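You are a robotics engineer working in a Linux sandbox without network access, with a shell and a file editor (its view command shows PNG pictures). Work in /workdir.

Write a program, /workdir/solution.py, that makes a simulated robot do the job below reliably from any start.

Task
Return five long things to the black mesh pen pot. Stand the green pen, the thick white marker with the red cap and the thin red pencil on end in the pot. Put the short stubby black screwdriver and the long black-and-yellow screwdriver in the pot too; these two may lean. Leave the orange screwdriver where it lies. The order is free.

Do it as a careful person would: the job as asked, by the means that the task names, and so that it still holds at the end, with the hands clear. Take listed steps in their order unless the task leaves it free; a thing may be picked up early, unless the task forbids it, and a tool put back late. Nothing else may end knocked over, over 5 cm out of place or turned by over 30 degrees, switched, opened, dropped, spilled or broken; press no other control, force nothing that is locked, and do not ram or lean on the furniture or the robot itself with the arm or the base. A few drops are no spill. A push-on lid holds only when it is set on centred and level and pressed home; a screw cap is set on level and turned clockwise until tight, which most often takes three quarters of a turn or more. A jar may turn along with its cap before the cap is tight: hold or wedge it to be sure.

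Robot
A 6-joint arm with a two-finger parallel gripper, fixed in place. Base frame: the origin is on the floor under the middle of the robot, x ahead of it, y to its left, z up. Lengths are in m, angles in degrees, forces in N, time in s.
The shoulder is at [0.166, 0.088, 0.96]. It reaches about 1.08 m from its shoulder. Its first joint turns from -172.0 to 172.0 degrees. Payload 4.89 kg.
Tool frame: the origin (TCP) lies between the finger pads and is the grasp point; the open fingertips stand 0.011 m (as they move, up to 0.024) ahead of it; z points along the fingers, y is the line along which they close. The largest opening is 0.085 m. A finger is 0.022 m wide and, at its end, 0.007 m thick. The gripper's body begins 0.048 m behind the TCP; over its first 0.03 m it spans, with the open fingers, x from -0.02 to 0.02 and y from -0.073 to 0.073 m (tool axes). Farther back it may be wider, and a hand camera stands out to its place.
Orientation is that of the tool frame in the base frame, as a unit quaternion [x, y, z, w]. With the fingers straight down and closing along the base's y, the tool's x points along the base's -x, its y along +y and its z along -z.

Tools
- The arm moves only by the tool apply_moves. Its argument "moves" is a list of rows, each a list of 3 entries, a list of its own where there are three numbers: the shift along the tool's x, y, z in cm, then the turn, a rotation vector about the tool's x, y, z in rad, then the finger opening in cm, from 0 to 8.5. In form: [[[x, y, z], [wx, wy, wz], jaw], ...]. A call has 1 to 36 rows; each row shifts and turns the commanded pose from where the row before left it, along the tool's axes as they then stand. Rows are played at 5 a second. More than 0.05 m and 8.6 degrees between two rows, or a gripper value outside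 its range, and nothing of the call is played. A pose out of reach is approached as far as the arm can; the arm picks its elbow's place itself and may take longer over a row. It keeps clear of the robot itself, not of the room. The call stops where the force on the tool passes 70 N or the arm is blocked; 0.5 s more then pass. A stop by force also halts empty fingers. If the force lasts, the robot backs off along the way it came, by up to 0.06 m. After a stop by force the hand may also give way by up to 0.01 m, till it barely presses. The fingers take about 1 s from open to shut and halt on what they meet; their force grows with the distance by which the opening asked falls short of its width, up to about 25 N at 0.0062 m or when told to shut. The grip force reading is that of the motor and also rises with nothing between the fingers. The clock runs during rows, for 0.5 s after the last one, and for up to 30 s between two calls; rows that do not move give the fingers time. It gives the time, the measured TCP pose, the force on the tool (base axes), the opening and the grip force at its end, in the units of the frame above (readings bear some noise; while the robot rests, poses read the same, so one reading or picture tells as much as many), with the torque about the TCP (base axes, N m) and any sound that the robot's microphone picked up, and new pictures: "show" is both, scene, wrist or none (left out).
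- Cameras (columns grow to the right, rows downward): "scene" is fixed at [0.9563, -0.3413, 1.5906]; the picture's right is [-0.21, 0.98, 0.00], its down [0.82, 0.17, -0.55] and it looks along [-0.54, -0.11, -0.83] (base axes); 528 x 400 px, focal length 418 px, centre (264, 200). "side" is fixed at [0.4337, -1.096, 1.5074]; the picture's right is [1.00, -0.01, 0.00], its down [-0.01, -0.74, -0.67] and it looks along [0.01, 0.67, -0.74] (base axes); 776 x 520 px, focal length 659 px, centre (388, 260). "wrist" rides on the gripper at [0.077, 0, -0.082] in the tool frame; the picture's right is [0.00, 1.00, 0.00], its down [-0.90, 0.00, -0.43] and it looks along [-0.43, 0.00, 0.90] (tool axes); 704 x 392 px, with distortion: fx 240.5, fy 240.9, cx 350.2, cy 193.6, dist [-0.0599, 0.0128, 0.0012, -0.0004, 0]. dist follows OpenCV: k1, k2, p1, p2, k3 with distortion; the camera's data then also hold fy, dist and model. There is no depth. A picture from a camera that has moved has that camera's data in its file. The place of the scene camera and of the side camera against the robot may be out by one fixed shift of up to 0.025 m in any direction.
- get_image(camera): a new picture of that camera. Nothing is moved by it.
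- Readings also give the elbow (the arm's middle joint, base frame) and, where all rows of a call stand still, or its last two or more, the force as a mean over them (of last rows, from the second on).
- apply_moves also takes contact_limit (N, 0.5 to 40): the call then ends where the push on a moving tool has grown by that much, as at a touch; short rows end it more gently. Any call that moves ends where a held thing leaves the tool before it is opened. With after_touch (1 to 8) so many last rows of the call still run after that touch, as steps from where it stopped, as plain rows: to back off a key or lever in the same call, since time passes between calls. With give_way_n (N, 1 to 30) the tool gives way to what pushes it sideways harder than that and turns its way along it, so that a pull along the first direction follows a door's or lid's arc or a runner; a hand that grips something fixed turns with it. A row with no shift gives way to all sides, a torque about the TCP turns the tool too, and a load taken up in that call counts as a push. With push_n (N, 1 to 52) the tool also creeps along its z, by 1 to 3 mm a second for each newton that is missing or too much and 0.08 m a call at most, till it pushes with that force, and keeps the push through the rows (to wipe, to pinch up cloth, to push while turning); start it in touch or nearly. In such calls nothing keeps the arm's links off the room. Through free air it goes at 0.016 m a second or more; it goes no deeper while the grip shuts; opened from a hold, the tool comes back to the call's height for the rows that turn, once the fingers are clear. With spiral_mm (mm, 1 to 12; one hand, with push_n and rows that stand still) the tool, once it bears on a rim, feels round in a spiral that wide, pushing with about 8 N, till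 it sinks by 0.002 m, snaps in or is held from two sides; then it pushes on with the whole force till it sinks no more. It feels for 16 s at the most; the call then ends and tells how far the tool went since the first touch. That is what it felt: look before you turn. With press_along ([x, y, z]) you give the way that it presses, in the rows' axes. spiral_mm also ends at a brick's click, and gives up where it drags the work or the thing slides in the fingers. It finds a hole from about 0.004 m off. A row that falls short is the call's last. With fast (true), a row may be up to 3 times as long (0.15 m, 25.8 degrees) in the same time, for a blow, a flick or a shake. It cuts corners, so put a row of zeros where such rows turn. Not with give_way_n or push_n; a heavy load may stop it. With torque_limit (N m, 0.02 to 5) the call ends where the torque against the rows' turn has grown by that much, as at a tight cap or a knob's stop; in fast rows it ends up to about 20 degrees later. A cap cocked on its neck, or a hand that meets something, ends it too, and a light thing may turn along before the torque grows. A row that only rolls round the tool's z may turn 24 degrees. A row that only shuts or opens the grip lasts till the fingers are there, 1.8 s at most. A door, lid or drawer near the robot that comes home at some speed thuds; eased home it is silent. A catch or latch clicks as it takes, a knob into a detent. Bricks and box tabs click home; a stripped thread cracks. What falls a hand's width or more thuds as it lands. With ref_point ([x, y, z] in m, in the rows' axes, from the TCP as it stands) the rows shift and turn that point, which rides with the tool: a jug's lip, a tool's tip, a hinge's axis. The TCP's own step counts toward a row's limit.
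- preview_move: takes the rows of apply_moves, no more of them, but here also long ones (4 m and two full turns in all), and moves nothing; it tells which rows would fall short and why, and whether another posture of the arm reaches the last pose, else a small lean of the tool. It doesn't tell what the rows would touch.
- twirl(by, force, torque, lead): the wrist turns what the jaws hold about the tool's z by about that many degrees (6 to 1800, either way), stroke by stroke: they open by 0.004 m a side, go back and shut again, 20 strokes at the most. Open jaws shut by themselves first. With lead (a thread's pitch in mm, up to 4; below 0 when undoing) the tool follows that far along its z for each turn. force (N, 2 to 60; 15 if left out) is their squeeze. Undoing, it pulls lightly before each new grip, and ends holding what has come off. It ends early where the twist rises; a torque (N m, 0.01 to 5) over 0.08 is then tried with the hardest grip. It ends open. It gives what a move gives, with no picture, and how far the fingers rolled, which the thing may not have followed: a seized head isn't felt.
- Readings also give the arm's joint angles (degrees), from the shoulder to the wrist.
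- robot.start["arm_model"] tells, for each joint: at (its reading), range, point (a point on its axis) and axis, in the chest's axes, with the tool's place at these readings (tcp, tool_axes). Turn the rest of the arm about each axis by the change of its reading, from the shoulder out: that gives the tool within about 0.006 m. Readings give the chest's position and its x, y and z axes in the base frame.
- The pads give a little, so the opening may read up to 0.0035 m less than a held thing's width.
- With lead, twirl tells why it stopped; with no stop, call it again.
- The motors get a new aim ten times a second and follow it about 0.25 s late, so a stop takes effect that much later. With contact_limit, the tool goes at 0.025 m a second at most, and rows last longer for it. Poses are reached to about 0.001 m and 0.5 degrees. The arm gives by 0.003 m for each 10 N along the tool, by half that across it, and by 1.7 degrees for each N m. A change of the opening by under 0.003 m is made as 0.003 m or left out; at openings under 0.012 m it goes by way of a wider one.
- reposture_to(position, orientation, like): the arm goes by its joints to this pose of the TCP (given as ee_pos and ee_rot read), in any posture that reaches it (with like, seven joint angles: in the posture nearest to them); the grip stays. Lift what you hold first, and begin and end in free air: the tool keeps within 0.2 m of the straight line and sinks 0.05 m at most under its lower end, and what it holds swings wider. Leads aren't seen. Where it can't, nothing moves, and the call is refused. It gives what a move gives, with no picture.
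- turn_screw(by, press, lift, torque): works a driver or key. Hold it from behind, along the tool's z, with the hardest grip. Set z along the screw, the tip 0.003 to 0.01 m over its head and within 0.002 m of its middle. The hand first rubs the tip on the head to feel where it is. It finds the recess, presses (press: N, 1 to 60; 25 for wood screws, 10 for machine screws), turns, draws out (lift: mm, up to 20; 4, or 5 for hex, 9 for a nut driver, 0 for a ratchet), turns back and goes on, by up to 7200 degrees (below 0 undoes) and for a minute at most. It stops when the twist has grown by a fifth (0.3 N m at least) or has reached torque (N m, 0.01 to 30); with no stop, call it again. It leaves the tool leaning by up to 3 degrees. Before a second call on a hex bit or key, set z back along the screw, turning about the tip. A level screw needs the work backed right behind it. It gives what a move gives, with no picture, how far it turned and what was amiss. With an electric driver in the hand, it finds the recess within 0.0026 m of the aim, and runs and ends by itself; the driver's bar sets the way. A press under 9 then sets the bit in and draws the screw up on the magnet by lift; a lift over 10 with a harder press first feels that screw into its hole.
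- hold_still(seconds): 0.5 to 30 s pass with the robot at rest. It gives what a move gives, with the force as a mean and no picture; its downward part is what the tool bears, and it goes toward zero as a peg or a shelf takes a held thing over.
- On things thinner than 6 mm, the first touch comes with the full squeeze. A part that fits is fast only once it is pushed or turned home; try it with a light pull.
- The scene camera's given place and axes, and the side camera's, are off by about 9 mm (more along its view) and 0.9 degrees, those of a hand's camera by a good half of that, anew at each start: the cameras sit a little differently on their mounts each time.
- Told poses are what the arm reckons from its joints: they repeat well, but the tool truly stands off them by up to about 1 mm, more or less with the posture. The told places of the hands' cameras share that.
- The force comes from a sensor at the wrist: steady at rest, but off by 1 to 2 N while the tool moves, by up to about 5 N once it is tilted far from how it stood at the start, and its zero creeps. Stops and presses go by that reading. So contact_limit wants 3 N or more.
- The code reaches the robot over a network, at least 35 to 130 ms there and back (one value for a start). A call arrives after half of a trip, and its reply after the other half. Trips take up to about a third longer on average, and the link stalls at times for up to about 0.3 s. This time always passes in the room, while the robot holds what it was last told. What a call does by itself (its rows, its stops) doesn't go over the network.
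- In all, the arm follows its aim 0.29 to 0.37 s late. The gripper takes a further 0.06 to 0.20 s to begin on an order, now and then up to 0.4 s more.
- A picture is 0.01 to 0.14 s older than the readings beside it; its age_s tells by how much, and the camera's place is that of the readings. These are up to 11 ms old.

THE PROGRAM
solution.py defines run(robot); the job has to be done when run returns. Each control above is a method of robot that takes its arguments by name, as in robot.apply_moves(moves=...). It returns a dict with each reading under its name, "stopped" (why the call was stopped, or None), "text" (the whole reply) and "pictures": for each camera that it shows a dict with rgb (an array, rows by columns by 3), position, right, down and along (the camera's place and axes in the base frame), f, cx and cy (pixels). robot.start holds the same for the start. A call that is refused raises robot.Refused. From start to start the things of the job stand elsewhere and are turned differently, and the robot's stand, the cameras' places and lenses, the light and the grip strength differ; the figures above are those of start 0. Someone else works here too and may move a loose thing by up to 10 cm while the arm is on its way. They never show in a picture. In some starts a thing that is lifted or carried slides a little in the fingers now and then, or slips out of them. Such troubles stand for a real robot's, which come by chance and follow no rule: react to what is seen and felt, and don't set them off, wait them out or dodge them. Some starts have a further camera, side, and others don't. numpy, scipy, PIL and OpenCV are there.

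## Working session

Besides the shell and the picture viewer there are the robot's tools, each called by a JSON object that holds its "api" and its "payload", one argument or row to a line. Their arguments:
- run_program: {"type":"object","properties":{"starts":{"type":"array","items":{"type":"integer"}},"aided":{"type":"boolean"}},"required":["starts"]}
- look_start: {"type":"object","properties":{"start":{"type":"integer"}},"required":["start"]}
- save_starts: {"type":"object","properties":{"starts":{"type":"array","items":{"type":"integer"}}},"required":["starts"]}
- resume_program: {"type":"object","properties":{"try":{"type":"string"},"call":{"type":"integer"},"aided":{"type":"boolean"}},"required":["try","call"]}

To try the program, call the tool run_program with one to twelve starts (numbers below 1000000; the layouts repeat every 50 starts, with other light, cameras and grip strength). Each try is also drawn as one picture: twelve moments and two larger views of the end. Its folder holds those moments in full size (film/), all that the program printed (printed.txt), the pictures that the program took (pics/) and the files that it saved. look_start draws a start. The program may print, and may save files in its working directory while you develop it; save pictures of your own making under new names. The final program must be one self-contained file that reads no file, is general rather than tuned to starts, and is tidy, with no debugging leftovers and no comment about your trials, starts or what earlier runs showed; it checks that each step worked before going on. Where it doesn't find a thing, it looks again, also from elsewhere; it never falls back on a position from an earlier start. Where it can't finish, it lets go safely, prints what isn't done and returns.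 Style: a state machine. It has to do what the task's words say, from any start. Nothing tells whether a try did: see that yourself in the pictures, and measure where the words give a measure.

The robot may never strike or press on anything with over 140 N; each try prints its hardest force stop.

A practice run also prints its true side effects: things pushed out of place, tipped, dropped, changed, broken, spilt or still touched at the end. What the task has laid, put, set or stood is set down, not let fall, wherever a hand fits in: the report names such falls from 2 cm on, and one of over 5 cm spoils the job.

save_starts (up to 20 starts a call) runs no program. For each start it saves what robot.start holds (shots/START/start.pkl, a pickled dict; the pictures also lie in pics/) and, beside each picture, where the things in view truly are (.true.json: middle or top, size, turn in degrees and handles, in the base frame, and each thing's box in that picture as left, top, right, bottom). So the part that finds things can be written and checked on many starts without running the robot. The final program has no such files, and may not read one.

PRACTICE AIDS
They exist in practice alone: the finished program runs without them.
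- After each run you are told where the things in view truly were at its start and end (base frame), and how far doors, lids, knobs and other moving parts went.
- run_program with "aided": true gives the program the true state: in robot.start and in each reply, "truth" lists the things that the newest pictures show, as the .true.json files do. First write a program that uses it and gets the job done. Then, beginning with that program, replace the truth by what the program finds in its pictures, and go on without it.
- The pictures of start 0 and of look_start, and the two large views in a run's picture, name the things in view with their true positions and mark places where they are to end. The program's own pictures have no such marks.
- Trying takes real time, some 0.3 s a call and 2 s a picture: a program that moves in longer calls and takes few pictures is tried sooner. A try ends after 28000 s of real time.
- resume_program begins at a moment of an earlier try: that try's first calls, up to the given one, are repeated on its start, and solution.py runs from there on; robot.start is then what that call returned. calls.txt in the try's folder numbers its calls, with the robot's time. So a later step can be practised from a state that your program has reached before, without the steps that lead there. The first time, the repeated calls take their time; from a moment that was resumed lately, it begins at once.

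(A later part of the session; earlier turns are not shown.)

```bash
cd /workdir && cat src/g_eyes.py src/h_job.py
```

```text
# ---------------------------------------------------------------- looking about

THING_SEEN = {STUBBY: 0.44, MARKER: 0.44, PEN: 0.4, PENCIL: 0.44, DRIVER: 0.4}
PLAINLY_SEEN = 0.52
THING_GLIMPSED = 0.25
BENEFIT = 0.06  # a thing may show that much worse where it has been seen before
HELD_SEEN = 0.28
POTTED_SEEN = {STUBBY: 0.25, MARKER: 0.3, PEN: 0.18, PENCIL: 0.26, DRIVER: 0.22}
POT_SEEN = 0.28
POT_GLIMPSED = 0.2
NEARBY = STRAY + 0.04


class Eyes:
    """Takes pictures with the hand camera, and keeps the room up to date from them."""

    def __init__(self, robot, arm, room):
        self.robot, self.arm, self.room = robot, arm, room
        self.lens = arm.pose.local(robot.start["pictures"]["wrist"]["position"])
        self.mount = np.zeros(6)
        self.latest = None  # view, with nothing masked but the hand
        self.first_views = []
        self.glimpses = []  # fits that weren't good enough, each after its worth
        self.before = {}  # the first views with a thing masked, once it is known where it lay

    def snap(self):
        """A picture from where the hand is, with what it holds masked."""
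        arm, picture = self.arm, self.robot.get_image(camera="wrist")["pictures"]["wrist"]
        self.latest = View(picture, arm.pose, arm.gap).mount(self.mount)
        return self.latest if arm.held is None else self.latest.without(arm.held.moved(arm.pose))

    def swing_to(self, pose):
        goal = self.arm.kin.joints(pose)
        if goal is None:
            raise Trouble("a pose is out of reach")
        self.arm.follow(self.room.swing(self.arm.q, goal, self.arm.load()))

    def look(self, target, distance, twist=0, slant=0):
        """Views (one, or none if the arm can't get there) of a spot, along a bearing and slope given in degrees."""
        outward = bearing(target - self.arm.kin.base)
        for tilt, share in itertools.product(np.arange(slant, 56, 10) * DEG, (1, 0.5, 0)):
            ahead = heading(outward + share * twist * DEG)
            sight = math.sin(tilt) * ahead - math.cos(tilt) * UP
            R = axes_from(sight, -ahead - math.tan(tilt) * UP) @ turn([0, 8 * DEG, 0])
            pose = Pose(target - distance * sight - R @ self.lens, R)
            pose = pose.shifted(max(0, -self.room.headroom(place_spheres(self.arm.load(), pose))) * UP)
            if self.room.arm_fits(pose):
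                with contextlib.suppress(FellShort):
                    self.swing_to(pose)
                return [self.snap()]
        return []

    def look_round(self, centre, radius, count, distance=0.36, slant=0):
        """Views of spots on a circle."""
        first = bearing(centre - self.arm.kin.base) + math.pi / count
        spots = centre + radius * heading(first + np.arange(count) * math.tau / count)
        return [view for i, spot in enumerate(spots) for view in self.look(spot, distance, (-45, 45)[i % 2], slant)]

    def look_again(self):
        """The first views taken anew, as far as there still is room for the hand."""
        room, views = self.room, []
        for first in self.first_views:
            if room.arm_fits(first.tool) and room.headroom(place_spheres(self.arm.load(), first.tool)) >= 0:
                with contextlib.suppress(FellShort):
                    self.swing_to(first.tool)
                views.append(self.snap())
                views[-1].earlier = first.without(*room.first_seen.values())
        return views

    def from_afar(self, kinds):
        """Rough places of these coloured things, and the bench's middle, from the fixed cameras."""
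        views = [View(self.robot.get_image(camera=name)["pictures"][name])
                 for name in self.robot.start["pictures"] if name != "wrist"]
        aim = views[0].on_level(np.array([[0.0, 0.0, 1.0]]), self.room.bench)[0]
        places = []
        for kind in kinds:
            fits = [rod for view in views for rod in find_lying(kind, [view], self.room.bench, aim, 0.6)[:1]]
            fits.sort(key=lambda rod: -rod.score)
            places += [rod.centre for rod in fits[:1] if rod.score > max(THING_SEEN.values())]
        return places, aim

    def past_pot(self, views):
        """These views with the pot and what is in it masked."""
        return [view.without(*self.room.potted.values(), solids=[self.room.pot + RING_POINTS]) for view in views]

    def locate(self, kind, views, around, radius, least=0):
        """Look for a lying thing in these views. Returns whether it was found."""
        room, least = self.room, max(least, THING_SEEN[kind])
        others = [rod for other, rod in room.lying.items() if other is not kind]
        company = [rod.centre for other, rod in room.last_seen.items() if other is not kind] + [around]

        def worth(rod):
            if math.dist(rod.centre, room.centre) > JOB_RADIUS or room.pot_gap(rod.spheres()) < -8 * MM:
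                return 0
            shared = max(map(rod.overlap, others), default=0)
            there_before = max(fit_lying(rod, self.before.get(kind, [])).score - 0.2, 0)
            lonely = 0 if kind.bands else max(min(math.dist(rod.centre, spot) for spot in company) - 0.25, 0)
            return rod.score - 0.35 * shared - there_before - 0.5 * lonely - 0.1 * room.doubts(rod)

        rods = [rod for rod in find_lying(kind, views, room.bench, around, radius) if rod.score > THING_GLIMPSED]
        rods = sorted(((worth(rod), rod) for rod in rods), key=lambda pair: -pair[0])
        if rods and rods[0][0] > least:
            room.note_lying(rods[0][1])
            return True
        self.glimpses += [pair for pair in rods if pair[0] > THING_GLIMPSED]
        return False

    def look_closer(self, kind, least):
        """Look from near by at the likeliest places where a thing showed faintly. Returns whether it was found."""
        spots = []
        for _, rod in sorted(self.glimpses, key=lambda pair: -pair[0]):
            if rod.kind is kind and all(math.dist(rod.centre, spot) > 0.04 for spot in spots):
                spots.append(rod.centre)
        return any(self.locate(kind, self.look(spot, 0.2, twist), spot, 0.05, least)
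                   for spot in spots[:2] for twist in (0, -70, 70))

    def note_taken(self, rod):
        """A thing has been taken from here, so whatever else looked like it at first is something else."""
        self.before[rod.kind] = [view.without(rod) for view in self.before.get(rod.kind, self.first_views)]

    def track(self, rod, views):
        """Find a lying thing again, where it was or nearby. Returns whether it was found."""
        again = fit_lying(rod, views)
        found = self.locate(rod.kind, views, rod.centre, NEARBY)
        rival = self.room.lying[rod.kind].score if found else THING_SEEN[rod.kind]
        if again.apart(rod) < 0.012 and again.score > rival - BENEFIT:
            self.room.note_lying(again)
        elif not found and rod.score > PLAINLY_SEEN and again.score > THING_GLIMPSED:  # the hand may be shading it
            self.room.note_lying(Rod(rod.kind, rod.centre, rod.axis, THING_GLIMPSED))
        else:
            return found
        return True

    def track_potted(self, views):
        """Find how the things in the pot stand, the thick ones first. Returns those that don't show."""
        potted = self.room.potted
        for kind in filter(potted.get, (DRIVER, MARKER, PENCIL, PEN, STUBBY)):
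            if kind is not STUBBY or len(potted) == 1 or potted[kind].score == 0:  # later it is hidden by the rest
                potted[kind] = fit_potted(potted[kind], views, self.room.pot)
            if kind in (DRIVER, MARKER):
                views = [view.without(potted[kind]) for view in views]
        return {kind for kind, rod in potted.items() if rod.score < POTTED_SEEN[kind]}

    def locate_pot(self, views, around, radius):
        place, score = find_pot(views, self.room.bench, around, radius)
        unmoved = self.room.pot is not None and math.dist(place, self.room.pot) < 0.01
        self.room.pot_found = score > (POT_GLIMPSED if unmoved else POT_SEEN)
        if self.room.pot_found:
            self.room.note_pot(place)
        return self.room.pot_found

    def pot_strayed(self):
        """Whether a picture from where the hand is shows that the pot has left its place."""
        view, pot = self.snap(), self.room.pot
        nudges = level_grid((-4 * MM,) * 2, (5 * MM,) * 2, 0, 2 * MM).reshape(-1, 3)
        return view.sees(pot + RING_POINTS) > 0.3 and pot_score([view], pot + nudges, FINE).max() < POT_GLIMPSED


# ---------------------------------------------------------------- the job

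MAX_TRIES = 24
MAX_REGRIPS = 4
MAX_PROBES = 2  # times that a thing is lowered into the pot before it is taken anew
MAX_TROUBLES = 60
MAX_LEAN = 20 * DEG
FIRST_LOOKS, FURTHER_LOOKS = ((-60, 40), (0, 5), (60, 40)), ((100, 35), (0, 45), (-100, 35))  # bearings and slopes


class Job:
    """The state machine. Each state is a method that returns the next state, or None at the end."""

    def __init__(self, robot):
        self.robot = robot
        self.arm = Arm(robot)
        self.room = Room(self.arm.kin)
        self.eyes = Eyes(robot, self.arm, self.room)
        self.kind = self.grip = self.slot = self.laid = None
        self.tries = dict.fromkeys(KINDS, 0)
        self.regrips = {kind: [] for kind in KINDS}  # poses at which it was tried to take a thing out of the pot
        self.troubles = self.probes = 0
        self.unchecked = False  # the pot has been worked in since the last look into it
        self.unsure = set()  # things that should be in the pot, but may be on the bench
        self.put_off = set()  # things that wait till another has been taken
        self.in_the_way = []  # things that have to come out of the pot again, the last one first
        self.missed = []  # grips that have come up empty
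        self.blocked = []  # feet in the pot, from its middle, that didn't reach the bottom

    def run(self):
        state = self.choose
        while state is not None:
            try:
                state = state()
            except (Trouble, self.robot.Refused) as trouble:
                print(f"{state.__name__}: {trouble}")
                self.troubles += 1
                state = self.recover if self.troubles < MAX_TROUBLES + 5 else None
        self.report()

    def report(self):
        for kind in KINDS:
            if kind not in self.room.potted:
                print(f"Not done: the {kind.name} is not in the pot.")
            elif self.room.potted[kind].score < POTTED_SEEN[kind]:
                print(f"Not sure: the {kind.name} went into the pot, but shows neither there nor on the bench.")
            elif self.leans(kind):
                print(f"Not done: the {kind.name} leans by {self.room.potted[kind].lean() / DEG:.0f} degrees.")

    def leans(self, kind):
        rod = self.room.potted[kind]
        return kind in STANDING and rod.score > POTTED_SEEN[kind] and rod.lean() > MAX_LEAN

    def wanted(self, kind):
        if kind in self.room.potted:
            return self.leans(kind) and len(self.regrips[kind]) < MAX_REGRIPS and self.tries[kind] < MAX_TRIES // 2
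        return self.tries[kind] < MAX_TRIES

    def choose(self):
        """Decide what comes next."""
        room, holding = self.room, self.arm.held is not None
        if self.troubles >= MAX_TROUBLES:
            return self.put_back if holding else None
        if room.centre is None:
            return self.survey
        if not room.pot_found:
            return self.search_pot
        if holding:
            return self.carry if self.grip.potting else self.put_back
        if self.unchecked:
            return self.verify
        if self.unsure:
            self.kind = self.unsure.pop()
            return self.search
        self.in_the_way = [kind for kind in self.in_the_way if kind in room.potted]
        if self.in_the_way:
            self.kind = self.in_the_way.pop()
            return self.make_room
        todo = list(filter(self.wanted, KINDS))
        if not todo:
            return None
        if self.put_off.issuperset(todo):
            self.put_off.clear()
        self.kind = next(kind for kind in todo if kind not in self.put_off)
        self.tries[self.kind] += 1
        if self.kind in room.potted:
            return self.straighten
        return self.approach if self.kind in room.lying else self.search

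    # -------- finding

    def survey(self):
        """Look the bench over, calibrate the hand camera on its mottled top, and find the pot and the things."""
        room, eyes = self.room, self.eyes
        places, aim = eyes.from_afar([kind for kind in KINDS if kind.bands])
        centre = (np.min(places, axis=0) + np.max(places, axis=0)) / 2 if len(places) > 2 else aim
        centre[2] = room.bench
        views = eyes.look_round(centre, 0.25, 6)
        for twist, slant in ((-80, 30), (0, 0), (80, 30)):
            views += eyes.look(centre, 0.3, twist, slant)
        eyes.mount, room.bench = calibrate(views, room.bench)
        eyes.first_views, room.centre = views, np.append(centre[:2], room.bench)
        eyes.locate_pot(views, centre, 0.52)
        for kind in reversed(KINDS):
            eyes.locate(kind, views, centre, JOB_RADIUS)
        return self.choose

    def sweeps(self, hints):
        """Ever wider looks: yields the views, and the middle and radius of what they show."""
        centre, look_round = self.room.centre, self.eyes.look_round
        for spot in hints:
            spot = np.append(spot[:2], self.room.bench)
            if math.dist(spot, centre) < JOB_RADIUS:
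                yield look_round(spot, 0.06, 2, 0.32), spot, 0.3
        yield self.eyes.look_again(), centre, JOB_RADIUS
        yield look_round(centre, 0.3, 9, 0.3, 15), centre, JOB_RADIUS

    def search_pot(self):
        hints = [] if self.room.pot is None else [self.room.pot]
        if not any(self.eyes.locate_pot(*sweep) for sweep in self.sweeps(hints)):
            print("The pen pot is nowhere to be seen.")
            self.troubles = MAX_TROUBLES
        return self.choose

    def search(self):
        """Look for the thing on the bench. If it seems to be in the pot, it has to show more plainly here."""
        kind, room, eyes = self.kind, self.room, self.eyes
        inside = room.potted.get(kind)
        least = inside.score + 0.15 if inside else 0
        last = inside or room.last_seen.get(kind)
        hints = ([last.centre] if last else []) + (eyes.from_afar([kind])[0] if kind.bands else [])
        eyes.glimpses.clear()
        for views, spot, radius in self.sweeps(hints):
            views = eyes.past_pot(views)
            for other in [rod for rod in room.lying.values() if math.dist(rod.centre, spot) < radius]:
                eyes.track(other, views)  # a falling thing may have knocked it aside
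            if eyes.locate(kind, views, spot, radius, least):
                break
        if kind in room.lying or eyes.look_closer(kind, least):
            room.potted.pop(kind, None)
            return self.choose if inside else self.approach
        return self.choose if inside else self.search_in_pot

    def search_in_pot(self):
        """The thing isn't on the bench; it may have fallen into the pot."""
        kind, room = self.kind, self.room
        views = self.look_into_pot(FIRST_LOOKS, max(room.pot_top() - room.bench, 2 * kind.half))
        inside = max((fit_potted(Rod(kind, room.pot + kind.half * UP, way * UP), views, room.pot) for way in (1, -1)),
                     key=lambda rod: rod.score)
        if inside.score > POTTED_SEEN[kind] + 0.1:
            room.potted[kind], self.unchecked = inside, True
        else:
            print(f"The {kind.name} is nowhere to be seen.")
            self.tries[kind] += 2
            self.put_off.add(kind)
            room.lookalikes[kind].clear()
        return self.choose

    # -------- taking

    def plan_grip(self):
        """Choose a grip for the pot if there is one, else one to lay the thing better. Returns its pose, or None."""
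        room, rod = self.room, self.room.lying[self.kind]
        grips = sorted(potting_grips(self.kind) + moving_grips(self.kind),
                       key=lambda grip: (sum(grip.like(other) for other in self.missed) // 2, not grip.potting))
        for margin, grip in itertools.product((5 * MM, 0), grips):
            if grip.fits(room, rod, margin):
                self.grip, self.laid = grip, None if grip.potting else plan_lay(room, rod, grip)
                if grip.potting or self.laid:
                    return grip.pose(rod, room.bench)
        return None

    def nudge(self):
        """Push a thing that can't be taken as it lies, once it has plainly shown there twice."""
        arm, room, rod = self.arm, self.room, self.room.lying[self.kind]
        again = room.doubts(rod) > 0
        stroke = plan_nudge(room, rod) if again and rod.score > PLAINLY_SEEN else None
        room.doubt(self.kind)
        if stroke is None:
            if again:
                self.put_off.add(self.kind)
            raise Trouble(f"there is no way to take the {self.kind.name}")
        first, last = stroke
        arm.opening = 0
        self.eyes.swing_to(room.above(first, arm.load()))
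        if not arm.straight(first, touch=4):
            arm.straight(last, 4 * MM, touch=5)
            arm.straight(arm.pose.towards(first, 0.15))
        self.draw_out()
        return self.choose

    def approach(self):
        """Come down over the thing in two steps, finding it anew at each."""
        arm, room, kind = self.arm, self.room, self.kind
        pose = self.plan_grip()
        if pose is None:
            return self.nudge
        arm.opening = self.grip.opening
        self.eyes.swing_to(room.above(pose, arm.load()))
        for rise in (HOVER, 0):
            if not self.eyes.track(room.lying[kind], [self.eyes.snap()]):
                room.doubt(kind)
                raise Trouble(f"the {kind.name} is not where it was seen")
            pose = self.grip.pose(room.lying[kind], room.bench)
            over = Pose(np.append(pose.p[:2], arm.pose.p[2]), pose.R)
            distance, angle = arm.pose.apart(over)
            if distance > 0.015 or angle > 12 * DEG or not self.grip.fits(room, room.lying[kind], 0):
                return self.recover
            arm.straight(over)
            if rise and arm.straight(pose.shifted(rise * UP), touch=6):
                self.missed.append(self.grip)
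                raise Trouble("the hand met something on its way down")
        return self.take

    def take(self):
        """Feel for the bench with the fingertips, shut them just above it and lift."""
        arm, room, kind = self.arm, self.room, self.kind
        rod = room.lying[kind]
        pose = self.grip.pose(rod, room.bench)
        self.missed.append(self.grip)
        rise = 0
        if arm.straight(pose.shifted(6 * MM * UP), touch=5) or arm.straight(pose.shifted(-6 * MM * UP), MM, touch=3):
            rise = max(arm.pose.p[2] + 1.5 * MM - pose.p[2], -BENCH_DOUBT)
        if rise > self.grip.width / 2 + BENCH_DOUBT and len(self.missed) < 4:
            raise Trouble(f"the fingers met something beside the {kind.name}")
        arm.straight(pose.shifted(rise * UP))
        room.doubt(kind)
        self.shut_on(rod.seen_from(pose.shifted(max(rise - BENCH_DOUBT, 0) * UP)))
        self.eyes.note_taken(rod)
        if not self.grip.potting:
            arm.straight(room.above(arm.pose, arm.load(), 0))
            return self.lay
        arm.straight(plan_lift(room, arm.pose, arm.load(), kind))
        return self.carry

    def straighten(self):
        """Draw out a thing that leans too far, to stand it anew."""
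        self.put_off.add(self.kind)
        self.take_from_pot()
        return self.carry

    def make_room(self):
        """Draw out a thing that keeps an earlier one from going in, to lay it on the bench."""
        self.take_from_pot()
        self.grip.potting = False
        return self.put_back

    def take_from_pot(self):
        arm, room, rod = self.arm, self.room, self.room.potted[self.kind]
        plan = plan_regrip(room, rod, self.regrips[self.kind])
        if plan is None:
            raise Trouble(f"there is no way to take the {self.kind.name} where it stands")
        self.grip, pose = plan
        self.regrips[self.kind].append(pose)
        arm.opening, self.unchecked = self.grip.opening, True
        self.eyes.swing_to(room.above(backed_off(pose), arm.load()))
        if arm.straight(backed_off(pose), touch=4) or arm.straight(pose, touch=3):
            raise Trouble("the hand met something on its way in")
        self.shut_on(rod.seen_from(pose))
        del room.potted[self.kind]
        self.blocked.clear()
        arm.straight(drawn_along(pose, rod), 0.01)
        self.draw_out()

    def shut_on(self, seen):
        """Shut the fingers on a thing that was seen here in the tool frame; they bring it to their middle."""
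        self.arm.set_opening(0)
        if not self.gripping():
            raise Trouble(f"the fingers missed the {self.kind.name}")
        self.arm.held = Rod(self.kind, seen.centre * [1, 0, 1], unit(seen.axis * [1, 0, 1]))
        self.probes = 0
        for record in (self.room.lookalikes[self.kind], self.missed, self.put_off):
            record.clear()

    def gripping(self):
        return max(2 * MM, self.grip.width / 2 - 2 * MM) < self.arm.gap < self.grip.width + 6 * MM

    def draw_out(self):
        """Go straight up, as far as the arm can; a swing rises on by itself."""
        with contextlib.suppress(FellShort):
            self.arm.straight(self.room.above(self.arm.pose, self.arm.load()))

    def let_go(self):
        gap = self.arm.gap
        for spare in (4 * MM, 10 * MM):
            self.arm.set_opening(gap + spare)
        self.arm.held = None

    # -------- setting down

    def put_back(self):
        room = self.room
        home = room.first_seen.setdefault(self.kind, self.kind.lying(room.centre, 0, room.bench))
        self.laid = plan_lay(room, home, self.grip) or room.last_seen.get(self.kind, home)
        return self.lay

    def lay(self):
        """Set the held thing down on the bench."""
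        arm, room, laid = self.arm, self.room, self.laid
        pose = self.grip.pose(laid, room.bench)
        room.unreached.append(laid)
        self.eyes.swing_to(room.above(pose, arm.load(), 0))
        if not arm.straight(pose.shifted(0.008 * UP), touch=5):
            arm.straight(pose.shifted(-0.012 * UP), MM, touch=3)
        arm.straight(arm.pose.shifted(MM * UP))
        self.let_go()
        room.unreached.clear()
        room.note_lying(laid)
        self.draw_out()
        return self.choose

    def carry(self):
        """Bring the thing near the pot, see where the pot is and how the thing is held, and choose a slot for it."""
        arm, room, kind = self.arm, self.room, self.kind
        aside = heading(bearing(room.pot - arm.kin.base) + math.pi / 2)
        aside *= math.copysign(0.07, aside @ (room.centre - room.pot))
        if not self.eyes.locate_pot(self.eyes.look(room.pot + aside, 0.3, 0, 15), room.pot, NEARBY):
            raise Trouble("the pot doesn't show where it was")
        arm.held = fit_held(arm.held, self.eyes.latest)
        if arm.held.score < HELD_SEEN and self.tries[kind] < MAX_TRIES // 2:
            print(f"The {kind.name} doesn't show in the fingers as it should.")
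            return self.put_back
        self.slot = plan_slot(room, arm.held, self.grip, arm.gap, self.blocked) if self.probes < MAX_PROBES else None
        if self.slot is None:
            print(f"The {kind.name} doesn't go into the pot like this.")
            self.in_the_way = list(KINDS[KINDS.index(kind) + 1:])
            return self.put_back
        return self.insert

    def slot_pose(self, height):
        return self.slot.pose(self.room.pot, self.arm.held, self.grip.end, height)

    def insert(self):
        """Lower the thing till its foot meets the pot's bottom, once the pot has shown to be still there."""
        arm, room, eyes = self.arm, self.room, self.eyes
        self.blocked.append(self.slot.radius * heading(self.slot.angle))
        self.probes += 1
        self.unchecked = True
        eyes.swing_to(room.above(self.slot_pose(0.04), arm.load()))
        if not arm.straight(self.slot_pose(POT_HEIGHT + 0.012), touch=5) and not eyes.pot_strayed():
            if not arm.follow([self.slot_pose(height) for height in np.linspace(0.102, 0.006, 15)], touch=4):
                arm.straight(self.slot_pose(-0.028), MM, touch=3)
            foot = arm.held.moved(arm.pose).at(self.grip.end * self.kind.half)
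            if foot[2] - room.bench - POT_FLOOR < 0.012:
                return self.release
        raise Trouble(f"the {self.kind.name} didn't get to the bottom of the pot")

    def release(self):
        arm, room = self.arm, self.room
        arm.straight(arm.pose.shifted(0.7 * MM * UP))
        room.potted[self.kind] = Rod(self.kind, arm.held.centre, arm.held.axis).moved(arm.pose)
        self.blocked.clear()
        self.let_go()
        arm.straight(backed_off(arm.pose), 0.01)
        self.draw_out()
        return self.verify

    # -------- checking

    def look_into_pot(self, looks, height):
        """Views into the pot from above things of this height."""
        views = [view for look in looks for view in self.eyes.look(self.room.pot + 0.07 * UP, height + 0.1, *look)]
        if not views:
            raise Trouble("the arm can't get a look into the pot")
        return views

    def verify(self):
        """Look into the pot from several sides. What doesn't show there will be looked for on the bench."""
        room, views = self.room, []
        for looks in (FIRST_LOOKS, FURTHER_LOOKS):
            views += self.look_into_pot(looks, room.pot_top() - room.bench)
            if not self.eyes.locate_pot(views, room.pot, NEARBY):
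                raise Trouble("the pot doesn't show where it was")
            hidden = self.eyes.track_potted(views)
            if not hidden and not any(map(self.leans, room.potted)):
                break
        self.unsure |= hidden
        self.unchecked = False
        return self.choose

    def recover(self):
        """Get the hand clear after a step went wrong."""
        arm, room = self.arm, self.room
        if arm.held is not None:
            arm.set_opening(0)
            if not self.gripping():
                if room.note_lost(arm.held.moved(arm.pose)):
                    self.unchecked = True
                    self.unsure.add(self.kind)
                arm.held = None
        if arm.held is None and arm.opening == 0:
            arm.set_opening(arm.gap + FINGER_ROOM)
        if room.headroom(place_spheres(arm.load(), arm.pose)) < 0:
            self.draw_out()
        return self.choose


def run(robot):
    Job(robot).run()
```

```bash
cd /workdir && cat src/a_head.py src/b_things.py src/b_things2.py src/c_view.py
```

```text
"""Return five long things to the mesh pen pot.

Each thing is taken near one end with the hand tilted along it, swung upright,
lowered into its own part of the pot till it touches the bottom, and let go.
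All places come from the cameras: the things are modelled as bodies of
revolution with coloured bands, and the pot as two wire rings.

Lengths are in metres and angles in radians unless a name says otherwise.
"""
import contextlib
import copy
import itertools
import math
from dataclasses import dataclass

import cv2
import numpy as np
from scipy.optimize import least_squares
from scipy.spatial.transform import Rotation

MM = 0.001
DEG = math.pi / 180
UP = np.array([0.0, 0.0, 1.0])


# ---------------------------------------------------------------- geometry

def unit(v):
    v = np.asarray(v, float)
    return v / np.maximum(np.linalg.norm(v, axis=-1, keepdims=True), 1e-12)


def heading(angle):
    """Level unit vector(s) at this angle from the base's x axis."""
    angle = np.asarray(angle, float)
    return np.stack([np.cos(angle), np.sin(angle), np.zeros_like(angle)], -1)


def bearing(v):
    return math.atan2(v[1], v[0])


def turn(rotvec):
    return Rotation.from_rotvec(rotvec).as_matrix()


def turn_between(a, b):
    """Rotation vector, in the axes of a, that takes orientation a to b."""
    return Rotation.from_matrix(a.T @ b).as_rotvec()


def axes_from(z, x):
    """Orientation with this z axis and an x axis as near as can be to x."""
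    z = unit(z)
    x = unit(x - z * (x @ z))
    return np.column_stack([x, np.cross(z, x), z])


@dataclass
class Pose:
    p: np.ndarray
    R: np.ndarray

    def apply(self, points):
        return np.asarray(points) @ self.R.T + self.p

    def local(self, points):
        return (np.asarray(points) - self.p) @ self.R

    def shifted(self, shift):
        return Pose(self.p + shift, self.R)

    def towards(self, other, share):
        return Pose(self.p + share * (other.p - self.p), self.R @ turn(share * turn_between(self.R, other.R)))

    def apart(self, other):
        return np.linalg.norm(other.p - self.p), np.linalg.norm(turn_between(self.R, other.R))


# ---------------------------------------------------------------- the things

LIGHT, RED, GREEN, YELLOW, TINT, WARM = range(6)

BENCH_HEIGHT = 0.75  # nominal; measured at the start
BENCH_DOUBT = 3 * MM
POT_HEIGHT = 0.098
POT_RADIUS = 0.040
POT_BORE = 0.0375
POT_FLOOR = 0.003


@dataclass(frozen=True)
class Kind:
    """A long thing. Its figures are in mm and degrees; places run along its axis from its middle."""
    name: str
    outline: tuple  # (place, radius)
    bands: tuple  # (from, to, colour)
    rest: float  # height of its middle when it lies
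    pitch: float  # slope of its axis when it lies
    balance: float  # place to hold it at when it is only moved
    grips: tuple  # (end that goes into the pot first, place of the fingertips)
    slants: tuple  # slopes of the fingers as they take it, best first
    slot: tuple  # its foot in the pot: distance from the middle, and bearing as seen from the robot

    @property
    def half(self):
        return self.outline[-1][0] * MM

    def radius(self, place):
        return np.interp(np.asarray(place) / MM, *zip(*self.outline)) * MM

    def lying_axis(self, angle):
        return math.cos(self.pitch * DEG) * heading(angle) + math.sin(self.pitch * DEG) * UP

    def lying(self, spot, angle, bench):
        return Rod(self, np.array([spot[0], spot[1], bench + self.rest * MM]), self.lying_axis(angle))


STUBBY = Kind("stubby screwdriver",
              outline=((-47.5, 11), (-44, 15.3), (-38, 17.2), (-22, 16.7), (-8, 13), (0, 13.6), (3.9, 10), (4, 3),
                       (41, 3), (47.5, 1)),
              bands=(),
              rest=14.5, pitch=-8.5, balance=-26, grips=((-1, 27),), slants=(35, 40, 30), slot=(17.5, 18))
MARKER = Kind("marker",
              outline=((-67.5, 8.5), (18, 8.7), (20, 9.3), (62, 9.2), (67.5, 5)),
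              bands=((-67.5, -62, RED), (-62, 18, LIGHT), (20, 67, RED)),
              rest=9.2, pitch=0, balance=0, grips=((-1, 44),), slants=(45, 55, 65), slot=(22, -78))
PEN = Kind("pen",
           outline=((-71, 2.4), (-64.1, 2.4), (-64, 4), (-60, 5), (54, 4.8), (71, 0.8)),
           bands=((-64, -14, GREEN), (-12, 19, GREEN)),
           rest=5.0, pitch=0, balance=0, grips=((-1, 40), (1, -42)), slants=(45, 55, 65), slot=(14, -135))
PENCIL = Kind("pencil",
              outline=((-87, 3.6), (71, 3.9), (87, 0.8)),
              bands=((-87, -78, LIGHT), (-65.5, 71, RED), (72.5, 84, LIGHT)),
              rest=3.8, pitch=0, balance=0, grips=((-1, 50), (1, -50)), slants=(45, 55, 65), slot=(16, 118))
DRIVER = Kind("long screwdriver",
              outline=((-109, 7), (-105, 13), (-97, 16.5), (-52, 16), (-26, 12.6), (-8, 13.6), (-0.6, 9), (-0.5, 2.6),
                       (109, 2.6)),
              bands=((-109, -91.5, YELLOW), (-25.5, -0.5, YELLOW)),
              rest=12.8, pitch=-3.3, balance=-45, grips=((1, -52),), slants=(45, 55, 65, 75), slot=(10, 175))
KINDS = (STUBBY, MARKER, PEN, PENCIL, DRIVER)  # shortest first, so the hand always works above the rest
STANDING = (MARKER, PEN, PENCIL)


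@dataclass
class Rod:
    """Where a long thing is, and how well the pictures bore that out."""
    kind: Kind
    centre: np.ndarray
    axis: np.ndarray
    score: float = 0.0

    def at(self, place):
        return self.centre + np.asarray(place)[..., None] * self.axis

    def spheres(self):
        places = np.linspace(-self.kind.half, self.kind.half, 25)
        radii = np.minimum(self.kind.radius(places), np.maximum(self.kind.half - abs(places), 2 * MM))
        return np.column_stack([self.at(places), radii])

    def moved(self, pose):
        return Rod(self.kind, pose.apply(self.centre), pose.R @ self.axis, self.score)

    def seen_from(self, pose):
        return Rod(self.kind, pose.local(self.centre), self.axis @ pose.R, self.score)

    def apart(self, other):
        """The larger of the distances between their like ends."""
        ends = np.array([-1, 1]) * self.kind.half
        return float(np.linalg.norm(self.at(ends) - other.at(ends), axis=1).max())

    def overlap(self, other):
        """The share of its body that, seen from above, lies within the other."""
        mine, theirs = self.spheres(), other.spheres()
        off = np.linalg.norm(mine[:, None, :2] - theirs[:, :2], axis=2) - theirs[:, 3]
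        return float(np.average(off.min(axis=1) < 3 * MM, weights=mine[:, 3]))

    def lean(self):
        return math.acos(min(abs(self.axis[2]), 1))


# ---------------------------------------------------------------- the hand

FINGER_HALF_WIDTH = 0.011
WIDE_OPEN = 0.085


def fingertip_reach(gap):
    """How far the fingertips stand ahead of the TCP; they move on an arc."""
    return math.sqrt(0.0575 ** 2 - (gap / 2 - 0.0057) ** 2) - 0.0333


def hand_spheres(gap):
    """Fingers, gripper body and camera as rows of (x, y, z, radius) in the tool frame."""
    tip, half = fingertip_reach(gap), gap / 2
    finger = [(0.007, half + 0.004, tip - back, 0.004) for back in (0.004, 0.011, 0.018, 0.026)]
    finger += [(0.007, half + out, tip - back, 0.0065)
               for out, back in ((0.008, 0.032), (0.016, 0.041), (0.025, 0.051))]
    finger += [(0.012, half + 0.007, tip - 0.047, 0.008), (0.006, half / 2 + 0.041, -0.048, 0.012),
               (0.006, 0.058, -0.068, 0.014), (0.006, 0.05, -0.088, 0.016), (0.008, 0.02, -0.06, 0.014)]
    rows = [(sx * x, sy * y, z, r) for x, y, z, r in finger for sx in (-1, 1) for sy in (-1, 1)]
    rows += [(0, 0, -0.1, 0.042), (0, 0, -0.135, 0.045), (0.08, 0, -0.09, 0.026), (0.055, 0, -0.105, 0.02)]
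    return np.array(rows)


def hand_outline(gap, tool):
    """Corner points of convex solids that hold the parts of the hand in the hand camera's sight."""
    tip, half = fingertip_reach(gap), gap / 2
    parts = [[(0.0125, half - 0.001, tip + 0.002), (0.0125, half + 0.011, tip + 0.002),
              (0.0125, half - 0.001, tip - 0.04), (0.0125, half + 0.016, tip - 0.04)],
             [(0.016, half - 0.001, tip - 0.033), (0.016, half + 0.033, tip - 0.041),
              (0.022, half - 0.001, tip - 0.05), (0.022, 0.004, -0.075), (0.022, 0.078, -0.062)],
             [(0.03, 0, -0.062), (0.03, 0.045, -0.062), (0.03, 0, -0.075), (0.03, 0.045, -0.075)]]
    return [tool.apply([(sx * x, sy * y, z) for x, y, z in part for sx in (-1, 1)])
            for part in parts for sy in (-1, 1)]


# ---------------------------------------------------------------- pictures

FINE = 1.2  # pixels either side of an edge at which a finished fit is judged


def colour_maps(rgb):
    """Per pixel: log brightness, how red, green and yellow it is, how coloured at all, and how warm a grey."""
    image = cv2.GaussianBlur(rgb.astype(np.float32), (0, 0), 0.7)
    r, g, b = cv2.split(image)
    top = image.max(axis=2) + 15
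    green = (g - np.maximum(r, b)) * np.clip(1 + (g - 230) / 16, 1, 2.5)  # in strong light these two bleach
    yellow = np.minimum(r, g) - b + np.clip(np.minimum(r, g) - 200, 0, 25)
    colours = [r - g - np.maximum(g - b, 0), green, np.minimum(yellow, 2.2 * yellow - 3.4 * abs(r - g)),
               0.8 * top - 12 - image.min(axis=2)]
    warmth = cv2.GaussianBlur(np.log((r + 12) / (b + 12)), (0, 0), 0.8)
    return cv2.merge([np.log(image.mean(axis=2) + 12)] + [np.maximum(c / top - 0.04, 0) for c in colours] + [warmth])


class View:
    """One picture, with its camera. For the hand camera, tool and gap say how the hand stood."""

    def __init__(self, picture, tool=None, gap=None):
        self.told = Pose(np.array(picture["position"]),
                         np.column_stack([picture["right"], picture["down"], picture["along"]]))
        self.camera = self.told
        self.tool = tool
        self.earlier = None  # an older view from the same place
        self.focal = np.array([picture["f"], picture.get("fy", picture["f"])])
        self.middle = np.array([picture["cx"], picture["cy"]])
        self.dist = np.array(picture.get("dist", np.zeros(5)), float)
        self.maps = colour_maps(picture["rgb"])
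        self.clear = np.zeros(self.maps.shape[:2], np.float32)
        self.clear[2:-2, 2:-2] = 1
        if tool is not None:
            self.cover(hand_outline(gap, tool))

    def mount(self, error):
        """Correct the camera's told place by a shift and a turn along its own axes."""
        self.camera = Pose(self.told.apply(error[:3]), self.told.R @ turn(error[3:6]))
        return self

    def cover(self, solids):
        """Mark what these convex solids hide."""
        for corners in solids:
            pixels = self.project(corners)
            pixels = pixels[pixels[:, 0] > -900].astype(np.int32)
            if len(pixels):
                cv2.fillConvexPoly(self.clear, cv2.convexHull(pixels), 0)

    def without(self, *rods, solids=()):
        """This view with these things and convex solids masked."""
        view = copy.copy(self)
        view.clear = self.clear.copy()
        view.cover(solids)
        for balls in map(Rod.spheres, rods):
            rings = balls[:, None, :3] + (balls[:, None, 3:] + MM) * heading(np.arange(8) * 45 * DEG) @ self.camera.R.T
            view.cover(np.concatenate([rings[:-1], rings[1:]], axis=1))
        return view

    def project(self, points):
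        local = self.camera.local(points).astype(np.float32)
        depth = np.maximum(local[..., 2], 1e-4)
        x, y = local[..., 0] / depth, local[..., 1] / depth
        k1, k2, p1, p2, k3 = self.dist.tolist()
        r2 = np.minimum(x * x + y * y, 9)
        radial = 1 + r2 * (k1 + r2 * (k2 + r2 * k3))
        pixels = np.stack([x * radial + 2 * p1 * x * y + p2 * (r2 + 2 * x * x),
                           y * radial + 2 * p2 * x * y + p1 * (r2 + 2 * y * y)], -1)
        pixels = (pixels * self.focal + self.middle).astype(np.float32)
        pixels[r2 >= 9] = -1000
        return pixels

    def rays(self, pixels):
        """Directions, in the camera's axes, that these pixels look along."""
        matrix = np.array([[self.focal[0], 0, self.middle[0]], [0, self.focal[1], self.middle[1]], [0, 0, 1]])
        flat = cv2.undistortPointsIter(np.asarray(pixels, float).reshape(-1, 1, 2), matrix, self.dist, None, None,
                                       (cv2.TERM_CRITERIA_COUNT, 20, 0))[:, 0]
        return np.column_stack([flat, np.ones(len(flat))])

    def on_level(self, rays, height):
        rays = rays @ self.camera.R.T
        return self.camera.p + rays * ((height - self.camera.p[2]) / np.minimum(rays[:, 2:], -0.05))

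    def sample(self, points):
        """The colour maps at a two-dimensional array of points, and whether each is in sight."""
        pixels = self.project(points)
        return (cv2.remap(self.maps, pixels, None, cv2.INTER_LINEAR, borderMode=cv2.BORDER_REPLICATE),
                cv2.remap(self.clear, pixels, None, cv2.INTER_NEAREST))

    def sample_round(self, centres, axes, points):
        """The same for points given round each of many axes: along it, towards the camera and sideways."""
        side = unit(np.cross(axes, self.camera.p - centres))
        return self.sample(centres[:, None] + points @ np.stack([axes, np.cross(side, axes), side], axis=1))

    def pixel_size(self, point):
        return np.linalg.norm(point - self.camera.p, axis=-1) / self.focal[0]

    def sees(self, points):
        """The share of these points that is in sight."""
        return float(self.sample(np.atleast_2d(points)[None])[1].mean())


def level_grid(low, high, height, cell):
    x, y = np.meshgrid(np.arange(low[0], high[0], cell), np.arange(low[1], high[1], cell))
    return np.stack([x, y, np.full_like(x, height)], -1)


def best_views(views, points, count):
    """The views that show these points best: near, from above and unhidden."""
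    middle = np.mean(points, axis=0)

    def worth(view):
        steep = max(unit(view.camera.p - middle)[2], 0.3)
        return view.sees(points) ** 2 * steep / view.pixel_size(middle)

    return [view for view in sorted(views, key=worth, reverse=True)[:count] if view.sees(points) > 0.3]


def soft(x, scale):
    return x / np.sqrt(x * x + scale * scale)


def peaks(scores, count, apart):
    """Cells of the highest scores, no two within so many cells."""
    scores, found = scores.copy(), []
    for _ in range(count):
        row, column = np.unravel_index(np.argmax(scores), scores.shape)
        found.append((row, column))
        cv2.circle(scores, (int(column), int(row)), apart, -1.0, -1)
    return found


def climb(score, size, tries=160):
    """Cross-entropy search, from a spread of 1 round zero. score takes rows of offsets and a reach in pixels."""
    random = np.random.default_rng(0)
    mean, root = np.zeros(size), np.eye(size)
    best = mean
    for reach in (3, 3, 3, 2, 2, 1.5, FINE, FINE, FINE):
        draws = mean + random.standard_normal((tries, size)) @ root.T
        draws[0], draws[1] = mean, best
        order = np.argsort(-score(draws, reach))[:tries // 8]
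        best, mean = draws[order[0]], draws[order].mean(axis=0)
        root = np.linalg.cholesky(np.cov(draws[order].T) + 0.15 * root @ root.T)
    return best
```

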